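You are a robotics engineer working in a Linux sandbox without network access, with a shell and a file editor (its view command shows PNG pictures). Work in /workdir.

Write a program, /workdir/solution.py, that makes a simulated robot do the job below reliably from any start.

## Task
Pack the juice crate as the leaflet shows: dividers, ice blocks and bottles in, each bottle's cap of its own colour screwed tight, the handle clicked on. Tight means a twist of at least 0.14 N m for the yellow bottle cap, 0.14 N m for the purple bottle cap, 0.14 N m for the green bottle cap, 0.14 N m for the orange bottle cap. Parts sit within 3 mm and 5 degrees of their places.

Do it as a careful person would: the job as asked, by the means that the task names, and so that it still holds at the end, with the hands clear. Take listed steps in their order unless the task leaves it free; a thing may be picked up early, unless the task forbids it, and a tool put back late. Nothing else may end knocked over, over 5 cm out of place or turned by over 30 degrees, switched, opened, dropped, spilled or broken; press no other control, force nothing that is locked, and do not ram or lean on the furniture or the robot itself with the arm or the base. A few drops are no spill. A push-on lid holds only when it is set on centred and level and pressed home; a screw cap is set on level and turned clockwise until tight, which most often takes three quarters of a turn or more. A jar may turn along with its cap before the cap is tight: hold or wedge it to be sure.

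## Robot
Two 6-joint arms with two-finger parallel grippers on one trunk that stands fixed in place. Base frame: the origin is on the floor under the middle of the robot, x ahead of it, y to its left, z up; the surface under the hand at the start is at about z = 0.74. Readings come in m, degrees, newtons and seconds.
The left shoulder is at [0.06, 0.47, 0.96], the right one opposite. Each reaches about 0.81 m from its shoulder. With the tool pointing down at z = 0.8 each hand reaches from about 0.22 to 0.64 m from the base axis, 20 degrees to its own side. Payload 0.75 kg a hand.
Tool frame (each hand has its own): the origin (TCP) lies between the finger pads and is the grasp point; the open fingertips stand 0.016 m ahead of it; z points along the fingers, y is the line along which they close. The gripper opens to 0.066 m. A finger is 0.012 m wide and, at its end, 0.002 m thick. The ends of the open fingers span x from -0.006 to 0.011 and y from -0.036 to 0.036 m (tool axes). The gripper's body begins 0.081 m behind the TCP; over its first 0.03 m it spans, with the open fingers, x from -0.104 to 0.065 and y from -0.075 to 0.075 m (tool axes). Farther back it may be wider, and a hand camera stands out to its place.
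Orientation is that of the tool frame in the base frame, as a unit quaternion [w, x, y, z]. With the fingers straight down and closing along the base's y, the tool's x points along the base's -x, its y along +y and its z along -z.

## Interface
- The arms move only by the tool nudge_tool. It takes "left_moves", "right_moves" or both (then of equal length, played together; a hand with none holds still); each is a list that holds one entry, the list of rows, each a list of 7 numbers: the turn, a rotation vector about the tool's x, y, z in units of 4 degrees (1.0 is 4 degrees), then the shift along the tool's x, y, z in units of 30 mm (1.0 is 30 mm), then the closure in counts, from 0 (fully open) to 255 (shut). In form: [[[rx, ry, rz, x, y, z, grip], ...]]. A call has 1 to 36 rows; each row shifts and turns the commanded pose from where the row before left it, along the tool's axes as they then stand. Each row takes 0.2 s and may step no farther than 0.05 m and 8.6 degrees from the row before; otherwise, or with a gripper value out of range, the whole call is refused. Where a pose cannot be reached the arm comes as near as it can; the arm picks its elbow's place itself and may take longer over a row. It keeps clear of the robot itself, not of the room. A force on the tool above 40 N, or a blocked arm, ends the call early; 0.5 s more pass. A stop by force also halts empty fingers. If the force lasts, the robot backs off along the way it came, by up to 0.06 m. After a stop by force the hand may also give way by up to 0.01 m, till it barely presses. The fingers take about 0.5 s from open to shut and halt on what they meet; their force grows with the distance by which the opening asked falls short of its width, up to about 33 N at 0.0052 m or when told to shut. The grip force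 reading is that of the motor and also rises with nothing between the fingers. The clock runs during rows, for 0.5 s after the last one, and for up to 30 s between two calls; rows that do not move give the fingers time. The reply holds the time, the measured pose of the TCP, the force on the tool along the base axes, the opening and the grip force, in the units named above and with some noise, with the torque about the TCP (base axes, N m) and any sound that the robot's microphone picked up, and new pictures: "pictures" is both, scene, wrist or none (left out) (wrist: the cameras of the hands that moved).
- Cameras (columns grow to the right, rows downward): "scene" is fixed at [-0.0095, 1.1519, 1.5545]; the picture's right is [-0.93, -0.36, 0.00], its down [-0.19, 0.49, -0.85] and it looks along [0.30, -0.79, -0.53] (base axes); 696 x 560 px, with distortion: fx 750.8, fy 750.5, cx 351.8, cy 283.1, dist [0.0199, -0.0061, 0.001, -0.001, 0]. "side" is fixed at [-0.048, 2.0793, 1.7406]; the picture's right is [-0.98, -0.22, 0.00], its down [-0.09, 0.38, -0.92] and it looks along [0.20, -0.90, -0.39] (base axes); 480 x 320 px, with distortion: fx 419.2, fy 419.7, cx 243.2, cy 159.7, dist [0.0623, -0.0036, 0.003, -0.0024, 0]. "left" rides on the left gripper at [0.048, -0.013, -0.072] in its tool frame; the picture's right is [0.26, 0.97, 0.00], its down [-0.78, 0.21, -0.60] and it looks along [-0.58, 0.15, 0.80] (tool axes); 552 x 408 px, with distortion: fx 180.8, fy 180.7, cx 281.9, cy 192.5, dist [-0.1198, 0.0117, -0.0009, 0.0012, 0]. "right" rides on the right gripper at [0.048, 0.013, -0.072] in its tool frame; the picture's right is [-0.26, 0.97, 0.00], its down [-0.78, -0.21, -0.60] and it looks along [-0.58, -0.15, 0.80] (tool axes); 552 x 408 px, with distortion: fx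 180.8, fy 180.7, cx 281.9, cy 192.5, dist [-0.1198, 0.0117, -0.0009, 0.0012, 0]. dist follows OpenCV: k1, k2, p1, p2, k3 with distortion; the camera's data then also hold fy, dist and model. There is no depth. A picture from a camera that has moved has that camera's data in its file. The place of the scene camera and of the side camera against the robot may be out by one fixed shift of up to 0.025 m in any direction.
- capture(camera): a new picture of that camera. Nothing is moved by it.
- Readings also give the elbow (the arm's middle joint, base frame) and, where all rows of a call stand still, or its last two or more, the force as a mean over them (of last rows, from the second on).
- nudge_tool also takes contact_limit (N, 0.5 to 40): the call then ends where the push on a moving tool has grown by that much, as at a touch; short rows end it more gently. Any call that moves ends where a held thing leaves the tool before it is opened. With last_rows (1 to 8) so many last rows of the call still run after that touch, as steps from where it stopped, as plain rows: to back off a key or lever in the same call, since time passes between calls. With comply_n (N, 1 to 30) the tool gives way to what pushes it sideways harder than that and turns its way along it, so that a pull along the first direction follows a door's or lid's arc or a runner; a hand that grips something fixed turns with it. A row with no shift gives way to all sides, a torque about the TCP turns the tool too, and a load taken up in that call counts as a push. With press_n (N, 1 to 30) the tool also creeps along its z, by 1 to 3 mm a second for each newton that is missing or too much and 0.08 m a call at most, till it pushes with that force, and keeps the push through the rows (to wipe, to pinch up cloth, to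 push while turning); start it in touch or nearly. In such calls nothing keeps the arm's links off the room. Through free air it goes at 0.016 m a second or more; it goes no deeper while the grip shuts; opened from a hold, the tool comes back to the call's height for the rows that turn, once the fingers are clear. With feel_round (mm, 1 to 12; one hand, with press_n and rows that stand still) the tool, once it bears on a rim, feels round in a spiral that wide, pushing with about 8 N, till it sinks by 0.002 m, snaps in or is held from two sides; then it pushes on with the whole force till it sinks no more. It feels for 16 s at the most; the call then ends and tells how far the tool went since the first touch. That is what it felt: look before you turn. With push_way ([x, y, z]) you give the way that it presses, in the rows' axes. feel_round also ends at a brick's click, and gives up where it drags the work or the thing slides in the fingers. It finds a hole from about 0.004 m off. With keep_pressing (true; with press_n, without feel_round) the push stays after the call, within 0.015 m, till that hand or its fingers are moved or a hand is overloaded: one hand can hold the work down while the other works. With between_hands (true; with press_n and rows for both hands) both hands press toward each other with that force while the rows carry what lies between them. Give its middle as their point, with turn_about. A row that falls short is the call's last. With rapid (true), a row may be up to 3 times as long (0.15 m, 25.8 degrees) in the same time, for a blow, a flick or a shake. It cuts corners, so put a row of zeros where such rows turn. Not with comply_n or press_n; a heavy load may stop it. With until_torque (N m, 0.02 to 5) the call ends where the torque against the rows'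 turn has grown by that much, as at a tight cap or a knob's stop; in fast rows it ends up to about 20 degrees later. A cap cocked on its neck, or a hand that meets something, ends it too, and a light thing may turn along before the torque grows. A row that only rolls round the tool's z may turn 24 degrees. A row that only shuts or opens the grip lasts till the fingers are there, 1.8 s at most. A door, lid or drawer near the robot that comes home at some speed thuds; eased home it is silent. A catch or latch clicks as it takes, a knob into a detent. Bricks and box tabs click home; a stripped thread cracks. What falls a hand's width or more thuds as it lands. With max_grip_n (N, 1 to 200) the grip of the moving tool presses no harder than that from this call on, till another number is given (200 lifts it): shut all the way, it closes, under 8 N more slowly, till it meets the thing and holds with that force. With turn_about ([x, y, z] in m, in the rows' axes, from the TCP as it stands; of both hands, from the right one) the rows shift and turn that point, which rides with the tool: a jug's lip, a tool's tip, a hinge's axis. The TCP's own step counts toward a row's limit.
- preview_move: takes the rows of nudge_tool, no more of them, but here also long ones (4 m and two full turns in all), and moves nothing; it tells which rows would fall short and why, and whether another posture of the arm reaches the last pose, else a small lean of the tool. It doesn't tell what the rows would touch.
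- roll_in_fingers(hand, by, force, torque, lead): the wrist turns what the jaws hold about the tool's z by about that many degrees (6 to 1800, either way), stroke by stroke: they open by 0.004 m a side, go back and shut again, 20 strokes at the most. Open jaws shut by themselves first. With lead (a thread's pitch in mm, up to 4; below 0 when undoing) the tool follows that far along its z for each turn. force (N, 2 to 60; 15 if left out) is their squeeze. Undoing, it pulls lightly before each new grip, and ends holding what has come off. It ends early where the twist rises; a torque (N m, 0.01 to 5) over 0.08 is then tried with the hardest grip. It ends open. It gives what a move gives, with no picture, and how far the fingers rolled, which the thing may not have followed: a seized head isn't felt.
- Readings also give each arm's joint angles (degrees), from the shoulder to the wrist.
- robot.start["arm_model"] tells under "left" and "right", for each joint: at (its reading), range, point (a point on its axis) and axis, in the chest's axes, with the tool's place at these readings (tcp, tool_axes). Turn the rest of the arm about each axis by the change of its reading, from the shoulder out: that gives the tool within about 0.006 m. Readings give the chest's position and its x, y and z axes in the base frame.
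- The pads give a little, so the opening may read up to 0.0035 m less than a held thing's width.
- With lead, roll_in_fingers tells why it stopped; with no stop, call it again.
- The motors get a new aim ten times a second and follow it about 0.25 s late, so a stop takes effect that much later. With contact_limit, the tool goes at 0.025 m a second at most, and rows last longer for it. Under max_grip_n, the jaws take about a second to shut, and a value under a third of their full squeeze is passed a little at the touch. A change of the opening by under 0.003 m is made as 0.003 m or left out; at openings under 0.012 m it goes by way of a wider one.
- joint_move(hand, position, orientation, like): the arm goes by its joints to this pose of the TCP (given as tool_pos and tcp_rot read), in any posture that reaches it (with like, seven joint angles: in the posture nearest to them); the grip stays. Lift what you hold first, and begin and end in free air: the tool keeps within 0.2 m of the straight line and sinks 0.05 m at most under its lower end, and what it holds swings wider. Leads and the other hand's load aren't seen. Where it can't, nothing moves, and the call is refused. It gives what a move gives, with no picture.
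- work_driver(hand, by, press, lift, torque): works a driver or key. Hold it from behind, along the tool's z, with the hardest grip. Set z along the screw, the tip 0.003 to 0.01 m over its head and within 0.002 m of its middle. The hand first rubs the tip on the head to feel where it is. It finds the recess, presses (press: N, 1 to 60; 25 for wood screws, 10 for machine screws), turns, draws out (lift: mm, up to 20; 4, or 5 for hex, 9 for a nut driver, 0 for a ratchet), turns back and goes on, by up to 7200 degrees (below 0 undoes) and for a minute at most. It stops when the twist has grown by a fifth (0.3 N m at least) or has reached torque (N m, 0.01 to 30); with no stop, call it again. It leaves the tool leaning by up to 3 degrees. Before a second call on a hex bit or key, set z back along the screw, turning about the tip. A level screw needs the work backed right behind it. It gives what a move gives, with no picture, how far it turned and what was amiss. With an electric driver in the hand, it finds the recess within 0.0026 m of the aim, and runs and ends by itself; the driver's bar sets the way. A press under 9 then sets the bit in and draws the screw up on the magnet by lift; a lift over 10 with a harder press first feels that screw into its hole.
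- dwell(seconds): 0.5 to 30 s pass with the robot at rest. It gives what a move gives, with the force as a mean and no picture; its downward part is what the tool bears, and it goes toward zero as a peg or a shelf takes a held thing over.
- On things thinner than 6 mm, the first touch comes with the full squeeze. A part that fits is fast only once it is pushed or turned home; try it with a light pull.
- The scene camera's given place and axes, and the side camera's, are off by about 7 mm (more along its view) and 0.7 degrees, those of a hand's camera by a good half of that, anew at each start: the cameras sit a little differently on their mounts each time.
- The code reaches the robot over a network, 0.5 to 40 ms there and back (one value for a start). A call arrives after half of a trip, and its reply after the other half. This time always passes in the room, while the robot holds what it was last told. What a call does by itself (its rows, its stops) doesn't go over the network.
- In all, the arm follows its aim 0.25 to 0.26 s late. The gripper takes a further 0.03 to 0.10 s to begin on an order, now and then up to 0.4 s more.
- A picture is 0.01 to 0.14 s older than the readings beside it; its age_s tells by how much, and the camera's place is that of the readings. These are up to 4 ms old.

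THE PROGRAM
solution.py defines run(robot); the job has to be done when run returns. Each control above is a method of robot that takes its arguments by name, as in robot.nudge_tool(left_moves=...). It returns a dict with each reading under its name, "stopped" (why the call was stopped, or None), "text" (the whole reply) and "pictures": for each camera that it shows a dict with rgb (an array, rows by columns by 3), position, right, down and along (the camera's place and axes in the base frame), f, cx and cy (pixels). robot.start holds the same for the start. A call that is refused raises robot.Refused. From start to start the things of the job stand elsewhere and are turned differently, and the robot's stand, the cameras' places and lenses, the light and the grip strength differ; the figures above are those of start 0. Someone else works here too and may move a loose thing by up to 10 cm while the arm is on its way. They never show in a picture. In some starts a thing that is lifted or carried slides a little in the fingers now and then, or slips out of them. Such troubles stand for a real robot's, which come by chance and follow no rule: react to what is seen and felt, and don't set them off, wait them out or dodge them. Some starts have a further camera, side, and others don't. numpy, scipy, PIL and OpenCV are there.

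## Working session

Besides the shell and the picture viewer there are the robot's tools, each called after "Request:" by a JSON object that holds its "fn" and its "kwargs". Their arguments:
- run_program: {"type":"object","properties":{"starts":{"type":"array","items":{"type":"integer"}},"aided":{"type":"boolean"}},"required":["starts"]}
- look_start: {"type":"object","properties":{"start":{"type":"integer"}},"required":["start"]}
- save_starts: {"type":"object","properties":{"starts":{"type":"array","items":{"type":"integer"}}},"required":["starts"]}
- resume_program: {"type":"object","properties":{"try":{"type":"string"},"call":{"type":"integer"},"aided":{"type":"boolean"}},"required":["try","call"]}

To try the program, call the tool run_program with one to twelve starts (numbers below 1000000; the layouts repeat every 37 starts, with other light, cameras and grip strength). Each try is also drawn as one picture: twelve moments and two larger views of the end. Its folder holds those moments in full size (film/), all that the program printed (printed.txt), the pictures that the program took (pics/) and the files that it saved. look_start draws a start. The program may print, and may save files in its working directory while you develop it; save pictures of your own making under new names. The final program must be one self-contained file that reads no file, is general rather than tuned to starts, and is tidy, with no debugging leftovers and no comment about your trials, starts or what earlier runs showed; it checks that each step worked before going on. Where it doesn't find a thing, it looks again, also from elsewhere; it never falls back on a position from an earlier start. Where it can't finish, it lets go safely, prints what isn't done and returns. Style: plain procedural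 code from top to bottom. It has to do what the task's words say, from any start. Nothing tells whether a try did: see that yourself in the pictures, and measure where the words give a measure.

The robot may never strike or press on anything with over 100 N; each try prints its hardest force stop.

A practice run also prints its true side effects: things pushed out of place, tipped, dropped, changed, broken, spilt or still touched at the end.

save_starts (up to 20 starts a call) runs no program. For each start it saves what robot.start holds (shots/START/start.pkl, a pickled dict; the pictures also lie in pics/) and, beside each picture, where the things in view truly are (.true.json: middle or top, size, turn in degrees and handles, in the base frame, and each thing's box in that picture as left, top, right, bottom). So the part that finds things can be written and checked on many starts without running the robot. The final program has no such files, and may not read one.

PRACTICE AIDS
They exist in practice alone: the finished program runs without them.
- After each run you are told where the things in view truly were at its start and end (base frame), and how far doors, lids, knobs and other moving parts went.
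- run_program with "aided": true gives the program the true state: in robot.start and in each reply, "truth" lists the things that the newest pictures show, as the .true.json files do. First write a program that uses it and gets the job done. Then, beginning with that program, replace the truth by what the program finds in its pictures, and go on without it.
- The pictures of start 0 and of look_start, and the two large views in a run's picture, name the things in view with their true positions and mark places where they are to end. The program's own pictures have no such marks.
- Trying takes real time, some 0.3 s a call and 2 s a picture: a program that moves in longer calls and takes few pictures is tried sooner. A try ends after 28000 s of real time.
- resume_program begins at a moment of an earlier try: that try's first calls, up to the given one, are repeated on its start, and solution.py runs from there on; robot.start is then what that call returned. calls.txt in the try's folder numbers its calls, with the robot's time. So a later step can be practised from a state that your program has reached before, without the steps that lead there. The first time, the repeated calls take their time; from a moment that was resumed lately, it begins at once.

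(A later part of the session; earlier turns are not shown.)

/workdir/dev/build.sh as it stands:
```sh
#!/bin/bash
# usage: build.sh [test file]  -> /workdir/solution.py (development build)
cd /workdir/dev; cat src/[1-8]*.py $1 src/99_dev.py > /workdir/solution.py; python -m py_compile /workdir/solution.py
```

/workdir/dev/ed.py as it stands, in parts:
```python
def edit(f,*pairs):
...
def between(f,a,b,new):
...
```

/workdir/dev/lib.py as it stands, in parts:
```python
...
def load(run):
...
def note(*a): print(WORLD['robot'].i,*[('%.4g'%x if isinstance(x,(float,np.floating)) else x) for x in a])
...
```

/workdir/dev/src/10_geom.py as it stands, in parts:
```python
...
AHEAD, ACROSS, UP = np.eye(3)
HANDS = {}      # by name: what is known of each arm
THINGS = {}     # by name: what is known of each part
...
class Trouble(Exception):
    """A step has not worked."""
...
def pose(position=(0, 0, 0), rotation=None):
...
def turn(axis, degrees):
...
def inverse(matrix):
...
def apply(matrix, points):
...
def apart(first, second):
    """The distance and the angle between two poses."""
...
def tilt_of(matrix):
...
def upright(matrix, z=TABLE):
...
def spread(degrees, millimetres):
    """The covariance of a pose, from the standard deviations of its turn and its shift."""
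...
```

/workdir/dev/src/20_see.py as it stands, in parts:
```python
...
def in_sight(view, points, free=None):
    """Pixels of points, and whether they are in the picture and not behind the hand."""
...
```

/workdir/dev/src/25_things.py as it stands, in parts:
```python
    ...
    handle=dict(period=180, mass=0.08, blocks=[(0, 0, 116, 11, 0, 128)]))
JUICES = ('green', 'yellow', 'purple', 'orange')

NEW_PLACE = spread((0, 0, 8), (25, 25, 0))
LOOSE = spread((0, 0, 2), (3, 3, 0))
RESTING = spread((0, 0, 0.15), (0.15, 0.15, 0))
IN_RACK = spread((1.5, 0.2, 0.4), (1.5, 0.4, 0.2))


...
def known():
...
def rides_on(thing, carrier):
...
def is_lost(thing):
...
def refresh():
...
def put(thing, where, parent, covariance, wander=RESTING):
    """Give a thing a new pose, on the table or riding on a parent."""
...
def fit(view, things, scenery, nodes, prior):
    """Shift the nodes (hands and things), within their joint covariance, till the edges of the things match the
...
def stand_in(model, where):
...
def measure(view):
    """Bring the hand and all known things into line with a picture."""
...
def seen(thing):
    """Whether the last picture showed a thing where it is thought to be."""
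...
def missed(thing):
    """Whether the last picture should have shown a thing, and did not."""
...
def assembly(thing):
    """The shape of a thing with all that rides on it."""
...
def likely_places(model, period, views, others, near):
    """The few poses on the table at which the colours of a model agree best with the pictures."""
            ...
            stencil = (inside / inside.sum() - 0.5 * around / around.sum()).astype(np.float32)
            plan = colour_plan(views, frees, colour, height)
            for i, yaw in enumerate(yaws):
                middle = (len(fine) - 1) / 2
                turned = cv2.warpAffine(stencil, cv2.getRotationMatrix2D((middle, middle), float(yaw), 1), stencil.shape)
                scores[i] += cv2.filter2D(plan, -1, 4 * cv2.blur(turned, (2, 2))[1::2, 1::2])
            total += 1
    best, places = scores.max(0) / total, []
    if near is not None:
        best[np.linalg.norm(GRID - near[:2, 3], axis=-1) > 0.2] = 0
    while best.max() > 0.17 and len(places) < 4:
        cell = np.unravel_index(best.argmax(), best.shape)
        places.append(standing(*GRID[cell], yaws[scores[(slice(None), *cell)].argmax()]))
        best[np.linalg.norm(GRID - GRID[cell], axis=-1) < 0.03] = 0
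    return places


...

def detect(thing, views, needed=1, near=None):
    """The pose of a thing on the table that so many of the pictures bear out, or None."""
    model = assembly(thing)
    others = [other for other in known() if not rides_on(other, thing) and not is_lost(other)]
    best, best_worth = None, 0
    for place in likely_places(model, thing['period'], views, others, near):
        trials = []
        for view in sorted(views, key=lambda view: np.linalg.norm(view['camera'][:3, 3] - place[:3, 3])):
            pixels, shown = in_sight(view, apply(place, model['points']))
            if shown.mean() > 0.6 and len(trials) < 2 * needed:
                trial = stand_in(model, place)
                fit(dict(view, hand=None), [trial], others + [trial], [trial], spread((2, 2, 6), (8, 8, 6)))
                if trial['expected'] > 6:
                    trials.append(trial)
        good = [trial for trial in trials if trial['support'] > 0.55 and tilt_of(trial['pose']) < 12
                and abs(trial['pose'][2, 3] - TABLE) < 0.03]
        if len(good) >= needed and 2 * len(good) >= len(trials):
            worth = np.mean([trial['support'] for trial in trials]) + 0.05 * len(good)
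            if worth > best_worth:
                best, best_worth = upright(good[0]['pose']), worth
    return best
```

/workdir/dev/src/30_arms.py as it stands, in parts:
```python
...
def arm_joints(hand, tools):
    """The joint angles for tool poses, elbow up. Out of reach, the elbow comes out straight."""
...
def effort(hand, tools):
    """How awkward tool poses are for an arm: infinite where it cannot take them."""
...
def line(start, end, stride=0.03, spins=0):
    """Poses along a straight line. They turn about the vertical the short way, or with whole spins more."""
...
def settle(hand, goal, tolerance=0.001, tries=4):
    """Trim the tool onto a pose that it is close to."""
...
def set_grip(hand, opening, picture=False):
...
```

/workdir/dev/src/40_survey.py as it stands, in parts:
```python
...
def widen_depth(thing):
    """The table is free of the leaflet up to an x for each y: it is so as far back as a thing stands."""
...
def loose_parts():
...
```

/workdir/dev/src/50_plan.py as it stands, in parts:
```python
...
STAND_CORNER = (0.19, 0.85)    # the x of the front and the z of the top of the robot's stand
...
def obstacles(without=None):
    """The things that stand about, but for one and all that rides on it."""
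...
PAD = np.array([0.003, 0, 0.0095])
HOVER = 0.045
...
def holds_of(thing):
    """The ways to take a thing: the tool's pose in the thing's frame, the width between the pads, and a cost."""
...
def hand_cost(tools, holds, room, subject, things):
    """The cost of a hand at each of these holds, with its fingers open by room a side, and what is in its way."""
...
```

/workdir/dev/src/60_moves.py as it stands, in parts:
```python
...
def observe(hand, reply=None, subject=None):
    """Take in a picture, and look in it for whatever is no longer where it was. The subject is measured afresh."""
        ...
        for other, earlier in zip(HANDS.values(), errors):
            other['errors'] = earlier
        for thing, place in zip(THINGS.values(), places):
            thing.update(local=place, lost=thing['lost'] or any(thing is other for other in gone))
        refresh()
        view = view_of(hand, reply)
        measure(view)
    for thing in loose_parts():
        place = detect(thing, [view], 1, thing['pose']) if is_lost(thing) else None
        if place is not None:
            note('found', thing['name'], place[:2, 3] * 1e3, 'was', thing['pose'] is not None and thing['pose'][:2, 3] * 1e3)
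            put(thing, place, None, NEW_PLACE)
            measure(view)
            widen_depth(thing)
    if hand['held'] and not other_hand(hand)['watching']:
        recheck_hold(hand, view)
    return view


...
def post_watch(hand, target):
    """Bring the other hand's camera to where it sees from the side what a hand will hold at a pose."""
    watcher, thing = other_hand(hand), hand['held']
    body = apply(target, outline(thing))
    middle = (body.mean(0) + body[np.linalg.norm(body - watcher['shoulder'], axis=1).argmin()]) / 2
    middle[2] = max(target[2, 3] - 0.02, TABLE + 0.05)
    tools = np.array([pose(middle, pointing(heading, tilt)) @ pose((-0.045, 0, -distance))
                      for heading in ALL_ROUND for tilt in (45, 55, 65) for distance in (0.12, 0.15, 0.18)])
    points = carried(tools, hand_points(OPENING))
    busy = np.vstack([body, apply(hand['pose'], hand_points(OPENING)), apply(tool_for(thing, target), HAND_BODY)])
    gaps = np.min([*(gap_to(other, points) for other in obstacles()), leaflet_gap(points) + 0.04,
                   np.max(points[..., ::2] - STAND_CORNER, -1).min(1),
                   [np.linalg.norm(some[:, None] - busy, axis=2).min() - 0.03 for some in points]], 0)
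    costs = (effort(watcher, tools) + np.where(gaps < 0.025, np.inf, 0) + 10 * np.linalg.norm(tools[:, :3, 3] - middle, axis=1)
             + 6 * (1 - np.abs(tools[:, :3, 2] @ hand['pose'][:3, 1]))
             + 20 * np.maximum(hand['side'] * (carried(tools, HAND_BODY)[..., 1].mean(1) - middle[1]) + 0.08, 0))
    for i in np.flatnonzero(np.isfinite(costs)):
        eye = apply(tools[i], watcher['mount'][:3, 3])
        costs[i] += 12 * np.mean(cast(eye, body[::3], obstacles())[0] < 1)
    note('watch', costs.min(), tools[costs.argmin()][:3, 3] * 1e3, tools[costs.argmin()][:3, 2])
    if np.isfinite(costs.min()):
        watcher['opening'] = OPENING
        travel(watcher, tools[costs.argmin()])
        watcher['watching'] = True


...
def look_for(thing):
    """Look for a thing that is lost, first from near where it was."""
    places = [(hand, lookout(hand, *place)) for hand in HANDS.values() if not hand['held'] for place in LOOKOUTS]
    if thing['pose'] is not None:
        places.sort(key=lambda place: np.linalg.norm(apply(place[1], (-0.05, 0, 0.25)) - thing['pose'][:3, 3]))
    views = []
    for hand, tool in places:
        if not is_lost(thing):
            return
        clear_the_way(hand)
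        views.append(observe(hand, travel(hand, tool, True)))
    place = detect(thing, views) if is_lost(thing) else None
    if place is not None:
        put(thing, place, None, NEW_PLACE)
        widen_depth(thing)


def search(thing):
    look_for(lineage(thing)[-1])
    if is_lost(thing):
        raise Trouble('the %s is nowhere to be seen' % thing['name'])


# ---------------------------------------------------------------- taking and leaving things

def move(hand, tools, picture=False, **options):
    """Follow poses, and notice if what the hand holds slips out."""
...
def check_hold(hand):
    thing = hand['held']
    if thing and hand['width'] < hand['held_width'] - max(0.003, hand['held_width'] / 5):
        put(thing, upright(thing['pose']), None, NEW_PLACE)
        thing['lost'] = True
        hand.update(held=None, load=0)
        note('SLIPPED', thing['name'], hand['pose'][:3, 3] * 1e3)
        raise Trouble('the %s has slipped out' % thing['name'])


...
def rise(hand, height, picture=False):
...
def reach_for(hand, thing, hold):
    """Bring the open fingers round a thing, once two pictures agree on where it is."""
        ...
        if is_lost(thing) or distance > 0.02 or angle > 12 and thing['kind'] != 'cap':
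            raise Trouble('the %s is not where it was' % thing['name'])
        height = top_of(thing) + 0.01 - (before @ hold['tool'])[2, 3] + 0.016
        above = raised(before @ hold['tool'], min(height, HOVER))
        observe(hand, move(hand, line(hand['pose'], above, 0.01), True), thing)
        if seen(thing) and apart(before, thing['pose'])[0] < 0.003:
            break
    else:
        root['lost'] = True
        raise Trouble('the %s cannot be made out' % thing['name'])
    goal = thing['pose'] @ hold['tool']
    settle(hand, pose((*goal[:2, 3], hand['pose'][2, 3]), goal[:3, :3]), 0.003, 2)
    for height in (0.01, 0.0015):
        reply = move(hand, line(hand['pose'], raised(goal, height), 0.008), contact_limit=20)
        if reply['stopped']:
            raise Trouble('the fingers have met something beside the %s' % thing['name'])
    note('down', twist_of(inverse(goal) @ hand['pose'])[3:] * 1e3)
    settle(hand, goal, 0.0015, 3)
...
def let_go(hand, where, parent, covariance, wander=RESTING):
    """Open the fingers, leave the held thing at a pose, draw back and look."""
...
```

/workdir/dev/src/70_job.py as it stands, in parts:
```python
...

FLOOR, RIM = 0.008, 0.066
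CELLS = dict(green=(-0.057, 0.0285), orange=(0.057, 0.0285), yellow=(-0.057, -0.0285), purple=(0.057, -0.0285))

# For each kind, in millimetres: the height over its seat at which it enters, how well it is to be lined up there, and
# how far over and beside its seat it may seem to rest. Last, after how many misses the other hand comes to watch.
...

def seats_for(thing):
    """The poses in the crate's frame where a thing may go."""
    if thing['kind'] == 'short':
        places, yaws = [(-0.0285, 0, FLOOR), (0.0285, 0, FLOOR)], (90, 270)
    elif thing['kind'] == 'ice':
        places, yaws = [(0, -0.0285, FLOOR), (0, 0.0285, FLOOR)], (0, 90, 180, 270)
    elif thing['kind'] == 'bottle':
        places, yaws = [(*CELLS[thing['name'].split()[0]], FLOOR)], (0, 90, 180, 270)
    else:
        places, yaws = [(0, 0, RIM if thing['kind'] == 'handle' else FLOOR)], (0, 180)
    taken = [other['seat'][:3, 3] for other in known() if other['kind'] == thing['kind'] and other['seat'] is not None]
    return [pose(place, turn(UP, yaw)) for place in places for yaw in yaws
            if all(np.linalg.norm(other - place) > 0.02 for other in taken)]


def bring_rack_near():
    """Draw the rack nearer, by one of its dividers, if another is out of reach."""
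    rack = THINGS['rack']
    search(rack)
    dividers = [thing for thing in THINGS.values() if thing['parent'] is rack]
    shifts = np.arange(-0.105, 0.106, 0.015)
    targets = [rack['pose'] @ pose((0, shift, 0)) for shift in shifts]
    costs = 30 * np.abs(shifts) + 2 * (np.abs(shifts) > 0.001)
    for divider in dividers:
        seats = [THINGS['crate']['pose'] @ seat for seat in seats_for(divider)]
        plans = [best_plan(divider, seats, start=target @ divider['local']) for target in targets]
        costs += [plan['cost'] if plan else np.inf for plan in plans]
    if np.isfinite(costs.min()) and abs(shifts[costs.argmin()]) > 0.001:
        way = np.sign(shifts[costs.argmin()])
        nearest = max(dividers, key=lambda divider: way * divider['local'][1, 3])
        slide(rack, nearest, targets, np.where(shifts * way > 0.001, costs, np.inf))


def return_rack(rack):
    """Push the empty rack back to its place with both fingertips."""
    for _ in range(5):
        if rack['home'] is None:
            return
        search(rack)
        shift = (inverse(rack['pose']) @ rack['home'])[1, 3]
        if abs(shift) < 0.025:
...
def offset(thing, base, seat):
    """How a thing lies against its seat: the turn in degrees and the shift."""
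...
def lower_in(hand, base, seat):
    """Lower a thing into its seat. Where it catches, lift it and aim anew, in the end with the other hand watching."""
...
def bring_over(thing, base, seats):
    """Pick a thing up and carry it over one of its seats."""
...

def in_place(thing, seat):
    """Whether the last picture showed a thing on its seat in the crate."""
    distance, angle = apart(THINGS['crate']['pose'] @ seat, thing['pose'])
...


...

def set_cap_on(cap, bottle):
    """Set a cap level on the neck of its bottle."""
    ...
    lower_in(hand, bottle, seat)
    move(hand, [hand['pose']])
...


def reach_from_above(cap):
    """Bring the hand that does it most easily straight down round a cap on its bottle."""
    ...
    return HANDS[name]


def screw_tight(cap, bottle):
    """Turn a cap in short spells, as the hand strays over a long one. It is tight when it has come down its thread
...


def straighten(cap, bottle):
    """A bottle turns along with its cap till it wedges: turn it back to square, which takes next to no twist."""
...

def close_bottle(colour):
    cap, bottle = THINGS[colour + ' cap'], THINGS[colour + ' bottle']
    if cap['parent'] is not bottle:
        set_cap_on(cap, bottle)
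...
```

```bash
cd /workdir/dev; cat > t21.py <<'E'
from lib import *
import re
# final offsets of the parts against their seats (own estimate at the end, and truth at the last picture)
for d in sorted(glob.glob('/workdir/runs/%s*'%sys.argv[1])):
    N=open(d+'/notes.txt').read().split('\n');out=[]
    for i,l in enumerate(N):
        if 'PACKED' in l and 'divider' not in l:
            lo=[x for x in N[:i] if 'lowered' in x][-1]
            f=lambda s:np.array(re.search(r'\[([^\]]*)\]',s).group(1).split(),float)
            out.append('%s %.1f>%.1f'%(l.split()[3][:3],np.hypot(*f(lo)[3:5]),np.hypot(*f(l)[3:5])))
    L=pickle.load(open(d+'/log.pkl','rb'));st=L[-1][3]['things'];C=st['crate']['pose'];fin=[]
    for n,t in st.items():
        if 'ice' in n or 'bottle' in n or 'divider' in n:
            p=apply(inverse(C),t['pose'][:3,3]);s=np.array([(0,0),(.0285,0),(-.0285,0),(0,.0285),(0,-.0285)]+list(CELLS.values()))
            fin.append('%.1f'%(np.linalg.norm(s-p[:2],axis=1).min()*1e3))
    print(d[-11:],' '.join(out),'| end',' '.join(fin))
E
python t21.py 015; python t21.py 016
```

```text
/015_start1 fir 1.4>1.2 sec 1.4>1.5 gre 3.6>1.3 yel 0.7>1.1 pur 2.9>2.4 ora 1.3>0.9 | end 0.5 0.7 0.6 0.7 1.7 0.9 0.4 1.0 0.9
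/015_start2 fir 1.0>0.9 sec 1.4>1.1 gre 0.8>0.2 yel 3.3>2.5 pur 0.9>1.4 ora 1.3>1.3 | end 1.0 0.9 0.3 0.4 1.0 1.2 0.5 2.1 1.4
/015_start4 fir 1.5>1.4 sec 1.0>0.9 gre 2.4>1.7 yel 1.4>1.4 pur 1.2>1.2 ora 3.3>2.5 | end 0.6 1.4 0.3 2.2 0.6 1.6 0.4 1.6 0.7
/015_start9 fir 1.2>1.3 sec 1.4>1.3 gre 1.0>1.1 yel 2.0>1.9 pur 1.0>0.8 ora 0.2>0.6 | end 0.7 1.1 0.6 1.6 0.4 1.2 0.8 2.4 2.1
016_start10 fir 0.8>0.8 sec 1.2>1.6 gre 3.2>3.0 yel 2.9>2.4 pur 2.9>1.3 ora 0.8>0.7 | end 0.5 0.8 0.5 1.1 1.7 0.5 0.5 1.5 1.7
/016_start3 fir 0.8>1.2 sec 1.0>0.7 gre 2.1>1.8 yel 1.8>1.1 pur 1.0>0.7 ora 1.8>0.8 | end 0.7 0.8 0.5 1.6 0.8 2.4 2.5 2.0 0.9
/016_start5 fir 0.9>3.0 | end 1.4 0.4 0.7 3.2 264.5 335.9 391.9 257.6 232.9
/016_start6 fir 1.5>1.6 sec 0.6>0.9 gre 2.0>1.6 yel 2.7>3.4 pur 2.5>1.4 ora 0.2>0.9 | end 0.8 0.7 0.3 1.6 1.0 1.1 1.9 1.6 0.9
/016_start7 fir 1.4>1.0 sec 0.9>0.7 gre 1.3>1.3 yel 2.4>2.1 pur 2.5>1.8 ora 2.1>2.1 | end 0.3 0.8 0.4 0.5 0.5 0.8 1.2 1.4 1.1
/016_start8 fir 0.8>0.5 sec 0.5>0.4 gre 1.7>1.6 yel 2.2>1.9 pur 2.6>2.4 ora 2.8>2.3 | end 0.3 1.0 0.4 0.3 1.5 1.4 1.5 1.0 0.7
```

```bash
cd /workdir/dev; cat > t22.py <<'E'
from lib import *
import re
# where things that slipped out came to rest
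for d in sorted(glob.glob('/workdir/runs/%s*'%sys.argv[1])):
    if not os.path.exists(d+'/notes.txt'): continue
    N=[l for l in open(d+'/notes.txt') if 'SLIPPED' in l]
    if not N: continue
    L=pickle.load(open(d+'/log.pkl','rb'))
    for l in N:
        i=int(l.split()[0]);name=' '.join(l.split('[')[0].split()[3:]);key=dict(ice='ice',divider='divider',handle='handle',cap='cap',bottle='juice bottle')[[k for k in ('ice','divider','handle','cap','bottle') if k in name][0]]
        P=L[i][3]['things'][name]['pose'];r=L[i][2]
        after=next((x for c in L[i:i+30] for x in [[x for x in c[2].get('truth',[]) if key in x['name'] and 'leaflet' not in x['name'] and 'rack' not in x['name']]] if x and c[2].get('pictures')),[])
        h=[k for k in L[i][1] if k.endswith('_moves')][0]
        print(d[-11:],i,name,'from',(P[:3,3]*1e3).astype(int),(r['stopped'] or '')[:17],'of',len(L[i][1][h][0]),r.get('heard'),[(x['centre'],x['tilt']) for x in sorted(after,key=lambda x:np.linalg.norm(np.array(x['centre'][:2])-r[h[:-6]+'_tool_pos'][:2]))[:1]])
E
python t22.py 01
```

```text
/014_start4 173 first short divider from [562 274 746] stopped in row 4  of 4 None [([0.563, 0.273, 0.775], 1)]
/014_start9 374 purple bottle from [ 512 -470  739] stopped in row 4  of 4 None [([0.506, -0.466, 0.8], 0)]
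/014_start9 443 purple bottle from [ 325 -250  767] stopped in row 5  of 13 None [([0.322, -0.247, 0.8], 0)]
/015_start4 243 orange bottle from [ 549 -137  740] stopped in row 4  of 4 None [([0.545, -0.141, 0.8], 0)]
/015_start9 101 second ice block from [313 402 771] stopped in row 6  of 21 None [([0.312, 0.395, 0.792], 0)]
/015_start9 173 purple bottle from [ 509 -471  764] stopped in row 35 of 36 thud [([0.356, -0.143, 0.8], 0)]
/015_start9 185 purple bottle from [ 359 -144  740] stopped in row 4  of 4 None [([0.351, -0.147, 0.8], 0)]
/016_start3 222 orange bottle from [ 478 -463  768] stopped in row 16 of 19 thud [([0.388, -0.13, 0.8], 0)]
/016_start3 501 handle from [436 483 768] stopped in row 12 of 30 thud [([0.486, 0.435, 0.804], 0)]
/016_start5 140 first ice block from [304  14 772] stopped in row 4  of 7 None [([0.302, 0.01, 0.8], 0)]
```

```bash
cd /workdir/dev; cat src/40_survey.py src/10_geom.py src/15_shapes.py; cat ed.py
```

```text
# ---------------------------------------------------------------- the survey

# Places of the left hand (x, y, z, heading, tilt) that show its half of the table; the right hand mirrors them.
LOOKOUTS = ((0.36, 0.14, 1.02, -25, 20), (0.46, 0.2, 1.0, -10, 30), (0.4, 0.25, 1.02, -95, 5),
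            (0.44, 0.36, 1.02, -5, 20), (0.42, 0.32, 1.02, 80, 10), (0.3, 0.42, 1.03, -15, 8))


def lookout(hand, x, y, z, heading, tilt):
    return pose((x, hand['side'] * y, z), pointing(hand['side'] * heading, tilt))


def set_up(robot):
    start = robot.start
    HANDS.clear()
    THINGS.clear()
    WORLD.update(robot=robot, covariance=block_diag(ARM_SPREAD, ARM_SPREAD), depth=np.full(GRID.shape[1], 0.61),
                 snapped=False, effort_allowed=0)
    for i, (name, side) in enumerate((('left', 1), ('right', -1))):
        size = len(ARM_SPREAD)
        hand = HANDS[name] = dict(
            name=name, side=side, shoulder=np.add(start['chest position'], start['arm_model'][name]['point'][1]),
            errors=np.zeros(size), slopes=np.zeros((6, size)), columns=slice(i * size, (i + 1) * size),
            lead=np.zeros(6), load=0, opening=OPENING, parent=None, held=None, watching=False)
        hand['joints'] = arm_joints(hand, read_tool(hand, start))
    add_parts()
    take_in(start)


def calibrate_camera(hand, replies):
    hand['tint'] = np.median([find_tint(reply['pictures'][hand['name']]) for reply in replies], 0)
    mounts = sorted((find_mount(hand, reply) for reply in replies), key=lambda found: -found[1])
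    best = mounts[0][0]
    hand['mount'] = best @ twisted(np.median([twist_of(inverse(best) @ mount) for mount, _ in mounts[:3]], 0))


def find_edge(views):
    """The x of the table's front edge: the innermost long, straight change of shade before the parts."""
    xs, ys = np.arange(0.12, 0.36, 0.002), np.arange(-0.45, 0.45, 0.005)
    plan = np.stack(np.meshgrid(xs, ys, [TABLE], indexing='ij'), -1)[:, :, 0]
    steps = []
    for view in views:
        pixels, shown = in_sight(view, plan.reshape(-1, 3))
        shade = np.log(sample(view['hsv'][2], pixels.reshape(*plan.shape[:2], 2)) + 10)
        shade[~shown.reshape(shade.shape)] = np.nan
        steps.append(np.minimum(np.abs(shade[4:] - shade[:-4]), 0.25))
    steps = np.concatenate(steps, 1)
    strength = np.nansum(steps, 1) / (np.isfinite(steps).sum(1) + 20)
    xs = xs[2:-2]
    strength[xs > min([thing['pose'][0, 3] for thing in known()], default=1) - 0.015] = 0
    peaks = (strength > 0.6 * strength.max()) & (strength >= np.roll(strength, 1)) & (strength >= np.roll(strength, -1))
    return xs[peaks].max()


def widen_depth(thing):
    """The table is free of the leaflet up to an x for each y: it is so as far back as a thing stands."""
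    points = apply(thing['pose'], outline(thing))
    near = np.abs(GRID[0, :, 1, None] - points[:, 1]) < 0.1
    depths = near * (points[:, 0] + 0.015 - 0.45 * (points[:, 2] - TABLE))
    WORLD['depth'] = np.maximum(WORLD['depth'], depths.max(1))


def loose_parts():
    return [thing for thing in THINGS.values() if thing['parent'] is None]


def survey():
    """Look over the table with both hands, calibrate them, and find all the parts."""
    views, votes = [], dict.fromkeys(THINGS, 0)
    for hand in HANDS.values():
        replies = [follow(hand, line(hand['pose'], lookout(hand, *place)), True, 1) for place in LOOKOUTS]
        calibrate_camera(hand, [WORLD['robot'].start] + replies[:3])
        for reply in replies:
            hand['joints'], last = arm_joints(hand, read_tool(hand, reply)), hand['joints']
            drift(hand, last)
            view = view_of(hand, reply)
            views.append(view)
            measure(view)
            fresh = False
            for thing in loose_parts():
                if thing['pose'] is None and thing['kind'] != 'cap':
                    place = detect(thing, [view])
                    if place is not None:
                        put(thing, place, None, NEW_PLACE)
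                        fresh = True
            if fresh:
                measure(view)
            for thing in known():
                votes[thing['name']] += int(seen(thing)) - int(missed(thing))
    for view in views:
        view['camera'] = true_tool(view['hand'], view['joints']) @ view['hand']['mount']
    doubtful = [thing for thing in loose_parts() if votes[thing['name']] < 2]
    for thing in doubtful:
        thing['local'] = None
    refresh()
    for thing in doubtful:
        place = detect(thing, views, 2)
        if place is not None:
            put(thing, place, None, LOOSE)
    WORLD['edge'] = find_edge(views)
    for thing in known():
        widen_depth(thing)

"""Packs the juice crate: dividers, ice blocks, bottles, caps and handle.

The hand cameras find every part by its colour and measure it by fitting a model to its edges. The same
fits calibrate the arms as they go. Lengths are in metres and angles in degrees; a pose is a 4 x 4 matrix.
"""
import cv2
import numpy as np
from scipy.linalg import block_diag
from scipy.spatial.transform import Rotation

TABLE = 0.74
AHEAD, ACROSS, UP = np.eye(3)

HANDS = {}      # by name: what is known of each arm
THINGS = {}     # by name: what is known of each part
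WORLD = {}      # the robot, the table, and the covariance of all estimates


class Trouble(Exception):
    """A step has not worked."""


# ---------------------------------------------------------------- poses

def pose(position=(0, 0, 0), rotation=None):
    matrix = np.eye(4)
    matrix[:3, 3] = position
    if rotation is not None:
        matrix[:3, :3] = rotation
    return matrix


def turn(axis, degrees):
    return cv2.Rodrigues(np.asarray(axis, float) * np.radians(degrees))[0]


def rotvec(rotation):
    return Rotation.from_matrix(rotation).as_rotvec()


def standing(x, y, yaw, z=TABLE):
    return pose((x, y, z), turn(UP, yaw))


def pointing(heading, tilt):
    """The turn of a tool that points down, but for a tilt toward the heading."""
    return turn(UP, heading) @ turn(ACROSS, 180 - tilt)


def raised(poses, height):
    return pose((0, 0, height)) @ poses


def inverse(matrix):
    return np.linalg.inv(matrix)


def apply(matrix, points):
    return np.asarray(points, float) @ matrix[:3, :3].T + matrix[:3, 3]


def twisted(twist):
    """The pose for a turn (radians) and a shift, given as six numbers."""
    return pose(twist[3:], cv2.Rodrigues(np.array(twist[:3], float))[0])


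def twist_of(matrix):
    return np.concatenate([rotvec(matrix[:3, :3]), matrix[:3, 3]])


def apart(first, second):
    """The distance and the angle between two poses."""
    twist = twist_of(inverse(first) @ second)
    return np.linalg.norm(twist[3:]), np.degrees(np.linalg.norm(twist[:3]))


def yaw_of(matrix):
    return np.degrees(np.arctan2(matrix[1, 0], matrix[0, 0]))


def tilt_of(matrix):
    return np.degrees(np.arccos(np.clip(matrix[2, 2], -1, 1)))


def upright(matrix, z=TABLE):
    return standing(*matrix[:2, 3], yaw_of(matrix), z)


def wrap(angle, period=360.0):
    return (angle + period / 2) % period - period / 2


def unit(vectors):
    return vectors / np.maximum(np.linalg.norm(vectors, axis=-1, keepdims=True), 1e-12)


def ramp(values, low, high):
    return np.clip((values - low) / (high - low), 0, 1)


def spread(degrees, millimetres):
    """The covariance of a pose, from the standard deviations of its turn and its shift."""
    return np.diag(np.concatenate([np.radians(np.ones(3) * degrees), np.ones(3) * millimetres * 1e-3]) ** 2)


def respread(covariance, frame):
    """The covariance of a pose, told for a frame that rides on it."""
    rotation = frame[:3, :3].T
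    carry = np.block([[rotation, np.zeros((3, 3))], [rotation @ np.cross(np.eye(3), frame[:3, 3]).T, rotation]])
    return carry @ covariance @ carry.T


# ---------------------------------------------------------------- shapes, given in millimetres

def ring(half_x, half_y, radius, z, centre=(0, 0), steps=4):
    """The outline of a rounded rectangle."""
    angles = (np.arange(4 * steps) + 0.5) * np.pi / 2 / steps
    ways = np.c_[np.cos(angles), np.sin(angles)]
    corners = np.sign(ways) * [half_x - radius, half_y - radius]
    outline = corners + ways * radius * 2 / (1 + np.cos(np.pi / 4 / steps)) + centre
    return np.c_[outline, np.full(len(outline), z)]


def rectangle(xs, ys, z):
    return ring(np.ptp(xs) / 2, np.ptp(ys) / 2, 0, z, (np.mean(xs), np.mean(ys)), 1)


def loft(rings, colour):
    """A convex solid through rings that lie one over the other."""
    here = np.array(rings) * 1e-3
    onward = np.roll(here, -1, 1)
    sides = unit(np.cross(onward[:-1] - here[:-1] + onward[1:] - here[1:],
                          here[1:] - here[:-1] + onward[1:] - onward[:-1]))
    lid = np.tile(UP, (1, here.shape[1], 1))
    faces = np.concatenate([-lid, sides, lid])
    edges = np.concatenate([np.stack([here, onward, faces[:-1], faces[1:]], 2).reshape(-1, 4, 3),
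                            np.stack([here[:-1], here[1:], np.roll(sides, 1, 1), sides], 2).reshape(-1, 4, 3)])
    corners = here.reshape(-1, 3)
    normals = np.vstack([sides.reshape(-1, 3), UP, -UP])
    centre = (corners.min(0) + corners.max(0)) / 2
    return dict(normals=normals, offsets=(corners @ normals.T).max(0), edges=edges, colour=colour,
                centre=centre, radius=np.linalg.norm(corners - centre, axis=1).max())


def box(xs, ys, zs, colour):
    return loft([rectangle(xs, ys, z) for z in zs], colour)


def cylinder(radius, zs, colour, centre=(0, 0), steps=6):
    return loft([ring(radius, radius, radius, z, centre, steps) for z in zs], colour)


def square(profile, colour):
    return loft([ring(half, half, radius, z) for half, radius, z in profile], colour)


def placed(solid, frame):
    """A solid moved to a frame."""
    normals, edges = solid['normals'] @ frame[:3, :3].T, solid['edges'] @ frame[:3, :3].T
    edges[:, :2] += frame[:3, 3]
    return dict(solid, normals=normals, offsets=solid['offsets'] + normals @ frame[:3, 3], edges=edges,
                centre=apply(frame, solid['centre']))


def shape(solids, spacing=0.003):
    """Solids, with points all along their edges."""
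    edges = np.concatenate([solid['edges'] for solid in solids])
    owners = np.concatenate([np.full(len(solid['edges']), i) for i, solid in enumerate(solids)])
    lengths = np.linalg.norm(edges[:, 1] - edges[:, 0], axis=1)
    counts = np.maximum(1, np.round(lengths / spacing)).astype(int)
    share = np.concatenate([(np.arange(n) + 0.5) / n for n in counts])[:, None]
    start, end, first, second = np.repeat(edges, counts, 0).transpose(1, 0, 2)
    return dict(solids=solids, points=start + share * (end - start), tangents=unit(end - start), first=first,
                second=second, lengths=np.repeat(lengths / counts, counts), owners=np.repeat(owners, counts))


def crate_solids():
    solids = [box((-87.2, 87.2), (-58.6, 58.6), (0, 8), 'wood')]
    for side in (-1, 1):
        liner = (side * 54.6, side * 58.6)
        solids += [box((-93.2, 93.2), (side * 58.6, side * 64.6), (0, 66), 'wood'),
                   box((side * 87.2, side * 93.2), (-58.6, 58.6), (0, 66), 'wood'),
                   box((side * 93.2, side * 115.3), (-13.8, 13.8), (0, 66), 'wood'),
                   cylinder(4, (66, 80), 'steel', (side * 104, 0), 2),
                   box((-25.5, 25.5), liner, (8, 66), 'wood')]
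        for end in (-1, 1):
            solids += [box((end * 31.5, end * 87.2), liner, (8, 66), 'wood'),
                       box((side * 83.2, side * 87.2), (end * 3, end * 54.6), (8, 66), 'wood')]
    return solids


def divider_solids(cuts, slot):
    """A board with slots between every other pair of cuts; slot is the range of heights left standing there."""
    return [box(cuts[i:i + 2], (-2.55, 2.55), slot if i % 2 else (0, 58), 'teal') for i in range(len(cuts) - 1)]


def rack_solids():
    ridges = [box((-50, 50), (side * near, side * far), (6, 21.5), 'wood')
              for side in (-1, 1) for near, far in ((3.5, 38.5), (45.5, 62.3))]
    return [box((-50, 50), (-62.3, 62.3), (0, 6), 'wood')] + ridges


def ice_solids():
    return [square(((22, 8.5, 0), (23.5, 10, 2), (23.5, 10, 92.6), (18.7, 5.2, 97.2)), 'blue'),
            cylinder(8.1, (97.2, 103.3), 'white', steps=4)]


def bottle_solids(colour):
    body = ((21.8, 9.3, 0), (24, 9.7, 3), (24, 9.7, 90.2), (22.7, 10, 95.9), (20.3, 11.8, 101.3), (16.2, 16.1, 104.4))
    neck = ((16.1, 104.4), (16.1, 119.3), (15, 121.8))
    return [square(body, colour), loft([ring(radius, radius, radius, z, steps=6) for radius, z in neck], 'white')]


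def handle_solids():
    solids = [box((-115, 115), (-10.8, 10.8), (110.2, 128), 'wood')]
    for side in (-104, 104):
        solids += [cylinder(9.8, (16, 110.2), 'wood', (side, 0)), cylinder(12, (0, 16), 'steel', (side, 0))]
    return solids


def finger_solids(width):
    """Both fingers in the tool's frame."""
    solids = []
    for side in (-1, 1):
        def section(xs, ys, z):
            return rectangle(xs, side * (np.array(ys) + width * 500), z)
        knuckle = section((-20.65, 18.33), (5.32, 25.35), -36)
        bulge = cylinder(10.11, sorted(-side * (np.array([7.92, 26.92]) + width * 500)), 'dark', (16.79, -49.34), 5)
        solids += [loft([knuckle, section((-1.54, 8.18), (0, 1.94), 16.04)], 'dark'),
                   loft([section((-27.32, 18.33), (7.31, 25.35), -54.58), knuckle], 'dark'),
                   loft([section((-19.25, 18.57), (7.92, 27.44), z) for z in (-69.57, -54.58)], 'dark'),
                   placed(bulge, pose(rotation=turn(AHEAD, 90)))]
    return solids



def hand_solids(width):
    return finger_solids(width) + [box((-110, 68), (-78, 78), (-240, -67), 'dark')]
def edit(f,*pairs):
    p='/workdir/dev/src/'+f;s=open(p).read()
    for a,b in zip(pairs[::2],pairs[1::2]):
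        assert s.count(a)==1,(f,a,s.count(a));s=s.replace(a,b)
    open(p,'w').write(s)
def between(f,a,b,new):
    p='/workdir/dev/src/'+f;s=open(p).read();i=s.index(a);j=s.index(b,i) if b else len(s)
    open(p,'w').write(s[:i]+new+s[j:])
```

```bash
cd /workdir/dev; cp -r src src_bak2; cat > e30.py <<'E'
from ed import *
between('25_things.py','def detect(thing',None,'''def seats_for(thing):
    """The poses in the crate's frame where a thing may go."""
    if thing['kind'] == 'short':
        places, yaws = [(-0.0285, 0, FLOOR), (0.0285, 0, FLOOR)], (90, 270)
    elif thing['kind'] == 'ice':
        places, yaws = [(0, -0.0285, FLOOR), (0, 0.0285, FLOOR)], (0, 90, 180, 270)
    elif thing['kind'] == 'bottle':
        places, yaws = [(*CELLS[thing['name'].split()[0]], FLOOR)], (0, 90, 180, 270)
    else:
        places, yaws = [(0, 0, RIM if thing['kind'] == 'handle' else FLOOR)], (0, 180)
    taken = [other['seat'][:3, 3] for other in known()
             if other is not thing and other['kind'] == thing['kind'] and other['seat'] is not None]
    return [pose(place, turn(UP, yaw)) for place in places for yaw in yaws
            if all(np.linalg.norm(other - place) > 0.02 for other in taken)]


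def nests(thing, others):
    """The free places off the table that a thing may have fallen into: its pose there, and what it rides on."""
    crate, places = THINGS['crate'], []
    if thing['kind'] in ('ice', 'bottle'):
        places = [(crate, pose((x, y, FLOOR))) for x in (-0.057, 0, 0.057) for y in (-0.0285, 0.0285)]
    elif thing['kind'] == 'cap':
        places = [(THINGS[thing['name'].replace('cap', 'bottle')], pose((0, 0, CAP_SET_ON)))]
    elif thing['kind'] in ('short', 'long', 'handle'):
        places = [(crate, seat) for seat in seats_for(thing)[::2]]
    if 'slot' in thing:
        places.append((THINGS['rack'], thing['slot']))
    return [(base['pose'] @ local, base) for base, local in places if not is_lost(base)
            and all(other is base or apart(other['pose'], base['pose'] @ local)[0] > 0.02 for other in others)]


def detect(thing, views, needed=1):
    """Give a thing the pose that so many of the pictures bear out, if there is one."""
    model, near = assembly(thing), thing['pose']
    others = [other for other in known() if not rides_on(other, thing) and not is_lost(other)]
    places = [(place, None) for place in likely_places(model, thing['period'], views, others, near)]
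    best, best_worth = None, 0
    for place, base in places + (nests(thing, others) if near is not None else []):
        trials = []
        for view in sorted(views, key=lambda view: np.linalg.norm(view['camera'][:3, 3] - place[:3, 3])):
            pixels, shown = in_sight(view, apply(place, model['points']))
            if shown.mean() > 0.6 and len(trials) < 2 * needed:
                trial = stand_in(model, place)
                fit(dict(view, hand=None), [trial], others + [trial], [trial],
                    NESTED if base else spread((2, 2, 6), (8, 8, 6)))
                if trial['expected'] > 6:
                    trials.append(trial)
        good = [trial for trial in trials if trial['support'] > 0.55 and tilt_of(trial['pose']) < 12
                and abs(trial['pose'][2, 3] - place[2, 3]) < 0.03]
        if len(good) >= needed and 2 * len(good) >= len(trials):
            worth = np.mean([trial['support'] for trial in trials]) + 0.05 * len(good) + 0.1 * bool(base)
            if worth > best_worth:
                best, best_worth = (place, base, NESTED) if base else (upright(good[0]['pose']), None, NEW_PLACE), worth
    if best:
        put(thing, *best)
        note('found', thing['name'], thing['pose'][:3, 3] * 1e3, best[1] and best[1]['name'], best_worth, 'was', near is not None and near[:2, 3] * 1e3)
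    return bool(best)
''')
edit('25_things.py',"""JUICES = ('green', 'yellow', 'purple', 'orange')
""","""JUICES = ('green', 'yellow', 'purple', 'orange')

# The leaflet's plan, in the crate's frame, and the heights of a cap over the foot of its bottle.
FLOOR, RIM = 0.008, 0.066
CELLS = dict(green=(-0.057, 0.0285), orange=(0.057, 0.0285), yellow=(-0.057, -0.0285), purple=(0.057, -0.0285))
CAP_SET_ON, CAP_HOME = 0.1132, 0.1072
""","""IN_RACK = spread""","""NESTED = spread((1, 1, 2), (2.5, 2.5, 1.5))
IN_RACK = spread""","""    refresh()


# ---------------------------------------------------------------- measuring""","""    refresh()


def lose(thing):
    \"\"\"Keep no more of a thing's pose than where to begin looking for it.\"\"\"
    put(thing, upright(thing['pose']), None, NEW_PLACE)
    thing.update(lost=True, seat=None)


# ---------------------------------------------------------------- measuring""")
edit('40_survey.py',"""            fresh = False
            for thing in loose_parts():
                if thing['pose'] is None and thing['kind'] != 'cap':
                    place = detect(thing, [view])
                    if place is not None:
                        put(thing, place, None, NEW_PLACE)
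                        fresh = True
            if fresh:
                measure(view)
""","""            if any([detect(thing, [view]) for thing in loose_parts() if thing['pose'] is None and thing['kind'] != 'cap']):
                measure(view)
""","""        place = detect(thing, views, 2)
        if place is not None:
            put(thing, place, None, LOOSE)
""","""        if detect(thing, views, 2):
            put(thing, thing['pose'], None, LOOSE)
""")
edit('60_moves.py',"""        place = detect(thing, [view], 1, thing['pose']) if is_lost(thing) else None
        if place is not None:
            note('found', thing['name'], place[:2, 3] * 1e3, 'was', thing['pose'] is not None and thing['pose'][:2, 3] * 1e3)
            put(thing, place, None, NEW_PLACE)
            measure(view)
""","""        if is_lost(thing) and detect(thing, [view]):
            measure(view)
""","""    place = detect(thing, views) if is_lost(thing) else None
    if place is not None:
        put(thing, place, None, NEW_PLACE)
        widen_depth(thing)
""","""    if is_lost(thing):
        thing['local'] = None
        refresh()
        if detect(thing, views):
            widen_depth(thing)
""","""        put(thing, upright(thing['pose']), None, NEW_PLACE)
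        thing['lost'] = True
        hand.update(held=None, load=0)
""","""        lose(thing)
        hand.update(held=None, load=0)
""","""        root['lost'] = True
""","""        lose(thing if seen(root) else root)
""")
between('70_job.py','FLOOR, RIM =','# For each kind, in milli','')
between('70_job.py','def seats_for','def bring_rack_near','')
between('70_job.py','def in_place','def set_cap_on','''def reach_from_above(thing):
    """Bring the hand that does it most easily straight down round a thing in the crate."""
    holds = [dict(hold, tool=hold['tool'] @ pose((PAD[0], 0, 0.001))) for hold in holds_of(thing)
             if tilt_of(hold['tool']) > 179]
    tools = thing['pose'] @ np.array([hold['tool'] for hold in holds])
    crowded = hand_cost(tools, holds, 0.009, thing, obstacles(thing))[0]
    costs = {name: effort(hand, tools) + crowded + (arm_joints(hand, tools)[:, 5] / 60) ** 2 for name, hand in HANDS.items()}
    name = min(costs, key=lambda name: costs[name].min())
    if not np.isfinite(costs[name].min()):
        raise Trouble('the %s is out of reach' % thing['name'])
    reach_for(HANDS[name], thing, holds[costs[name].argmin()])
    return HANDS[name]


def square_up(thing, part, seat):
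    """Shift and turn a thing in its cell, by a part of it, till it stands square in the middle."""
    crate = THINGS['crate']
    for attempt in range(5):
        distance, angle = apart(crate['pose'] @ seat, thing['pose'])
        note('square', thing['name'], offset(thing, crate, seat) * ([1] * 3 + [1e3] * 3), thing['support'])
        if distance < 0.0019 + 0.0002 * attempt and angle < 2.5 + 0.5 * attempt:
            return
        hand = reach_from_above(part)
        set_grip(hand, 0)
        goal = crate['pose'] @ seat @ inverse(thing['pose']) @ hand['pose']
        move(hand, line(hand['pose'], goal))
        settle(hand, goal, 0.001, 1)
        set_grip(hand, hand['width'] + 0.011)
        put(thing, crate['pose'] @ seat, crate, spread((0.3, 0.3, 2), (1.5, 1.5, 0.5)))
        observe(hand, rise(hand, HOVER, True), part)
    raise Trouble('the %s does not stand square' % thing['name'])


def is_on(thing, seat):
    """Whether a thing is down on a seat in the crate, but for the play that it has there."""
    crate, play = THINGS['crate'], 1 if 'slot' in thing else 2
    distance, angle = apart(crate['pose'] @ seat, thing['pose'])
    return thing['parent'] is crate and not missed(thing) and distance < 0.0025 * play and angle < 4.5 * play


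def put_in(thing):
    crate = THINGS['crate']
    if thing['parent'] is THINGS['rack']:
        bring_rack_near()
    hand, seat = bring_over(thing, crate, seats_for(thing))
    lower_in(hand, crate, seat)
    move(hand, [hand['pose']])
    if 'slot' in thing:
        let_go(hand, crate['pose'] @ seat, crate, spread((0.3, 0.5, 0.2), (0.4, 0.3, 1)), RESTING / 4)
    else:
        where = crate['pose'] @ upright(inverse(crate['pose']) @ thing['pose'], FLOOR)
        let_go(hand, where, crate, spread((0.5, 0.5, 2), (1, 1, 0.7)))
    note('PACKED', thing['name'], offset(thing, crate, seat) * ([1] * 3 + [1e3] * 3), thing['support'], thing['expected'])


def pack(thing):
    """Put a divider, an ice block or a bottle into the crate, unless it is there already."""
    if thing['parent'] is not THINGS['crate'] or not any(is_on(thing, seat) for seat in seats_for(thing)):
        put_in(thing)
    seats = [seat for seat in seats_for(thing) if is_on(thing, seat)]
    if not seats:
        raise Trouble('the %s is not in its place' % thing['name'])
    if thing['kind'] == 'ice':
        square_up(thing, thing, seats[0])
    thing['seat'] = seats[0]


# ---------------------------------------------------------------- the caps

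PITCH, TWIST = 3, 0.19


''')
between('70_job.py','def reach_from_above(cap)','def screw_tight','')
between('70_job.py','def straighten','def close_bottle','')
edit('70_job.py',"""def close_bottle(colour):
""","""def close_bottle(colour):
    \"\"\"A bottle turns along with its cap till it wedges in its cell. Turning it back takes next to no twist.\"\"\"
""","    straighten(cap, bottle)","    square_up(bottle, cap, bottle['seat'])")
E
python e30.py; ./build.sh; cat t9.py; timeout 500 python t9.py 5 2>&1 | tail -5
```

```text
from mock import *
def note2(*a):
    if a[0]=='plan' and (a[2] is None or a[2][1]>3.5): N['log'].append('%s %s'%(a[1],a[2] and '%s %.1f %d'%a[2][:3]))
    if a[0]=='aside' and not a[5]: N['log'].append('aside '+a[1])
    if a[0]=='slid': N['log'].append('slid')
    if a[0]=='crate effort': N['log'].append('effort %.1f'%a[1])
    if a[0]=='watch': N['log'].append('watch %.1f %s %s'%a[1:])
    if a[0]=='TROUBLE': N['log'].append('TROUBLE %s'%a[1])
    if a[0]=='return rack': N['log'].append('return %.2f'%a[1])
G['note']=note2;_su=set_up
for k in map(int,sys.argv[1:]):
    G['set_up']=_su;from_truth(k);G['set_up']=lambda r:0;N['log']=[];t=time.time();WORLD['robot'].Refused=KeyboardInterrupt
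    run(None)
    print(k,'%.0fs'%(time.time()-t),' | '.join(N['log']))
5 20s aside first ice block | aside yellow cap | aside orange cap | slid | effort 0.2 | watch 4.1 [134.11  -3.27 932.11] [ 0.79 -0.21 -0.57] | watch 4.6 [389.82  45.8  896.18] [-0.64 -0.64 -0.42] | watch 3.8 [203.79 137.92 932.11] [ 0.71 -0.41 -0.57] | watch 3.8 [146.8  138.91 932.11] [ 0.71 -0.41 -0.57] | watch 4.8 [ 385.24 -105.95  910.18] [-0.78  0.45 -0.42]
```

```bash
cd /workdir/dev; cat > e31.py <<'E'
from ed import *
edit('60_moves.py',"""    if is_lost(thing):
        thing['local'] = None
        refresh()
        if detect(thing, views):
            widen_depth(thing)
""","""    if is_lost(thing) and detect(thing, views):
        widen_depth(thing)
""","""np.max(points[..., ::2] - STAND_CORNER, -1).min(1),""","""np.max(points[..., ::2] - STAND_CORNER, -1).min(1), points[..., 0].min(1) - 0.07,""")
edit('25_things.py',"    if near is not None:\n        best[","    if near is not None and len(views) == 1:\n        best[")
E
python e31.py; ./build.sh; timeout 500 python t9.py 5 2>&1 | tail -5
```

```text
5 21s aside first ice block | aside yellow cap | aside orange cap | slid | effort 0.2 | watch 6.6 [352.86  23.71 896.18] [-0.78 -0.45 -0.42] | watch 4.6 [389.82  45.8  896.18] [-0.64 -0.64 -0.42] | watch 5.7 [277.65 194.59 932.11] [ 0.21 -0.79 -0.57] | watch 5.6 [353.4  136.56 896.18] [-0.78 -0.45 -0.42] | watch 4.8 [ 385.24 -105.95  910.18] [-0.78  0.45 -0.42]
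```

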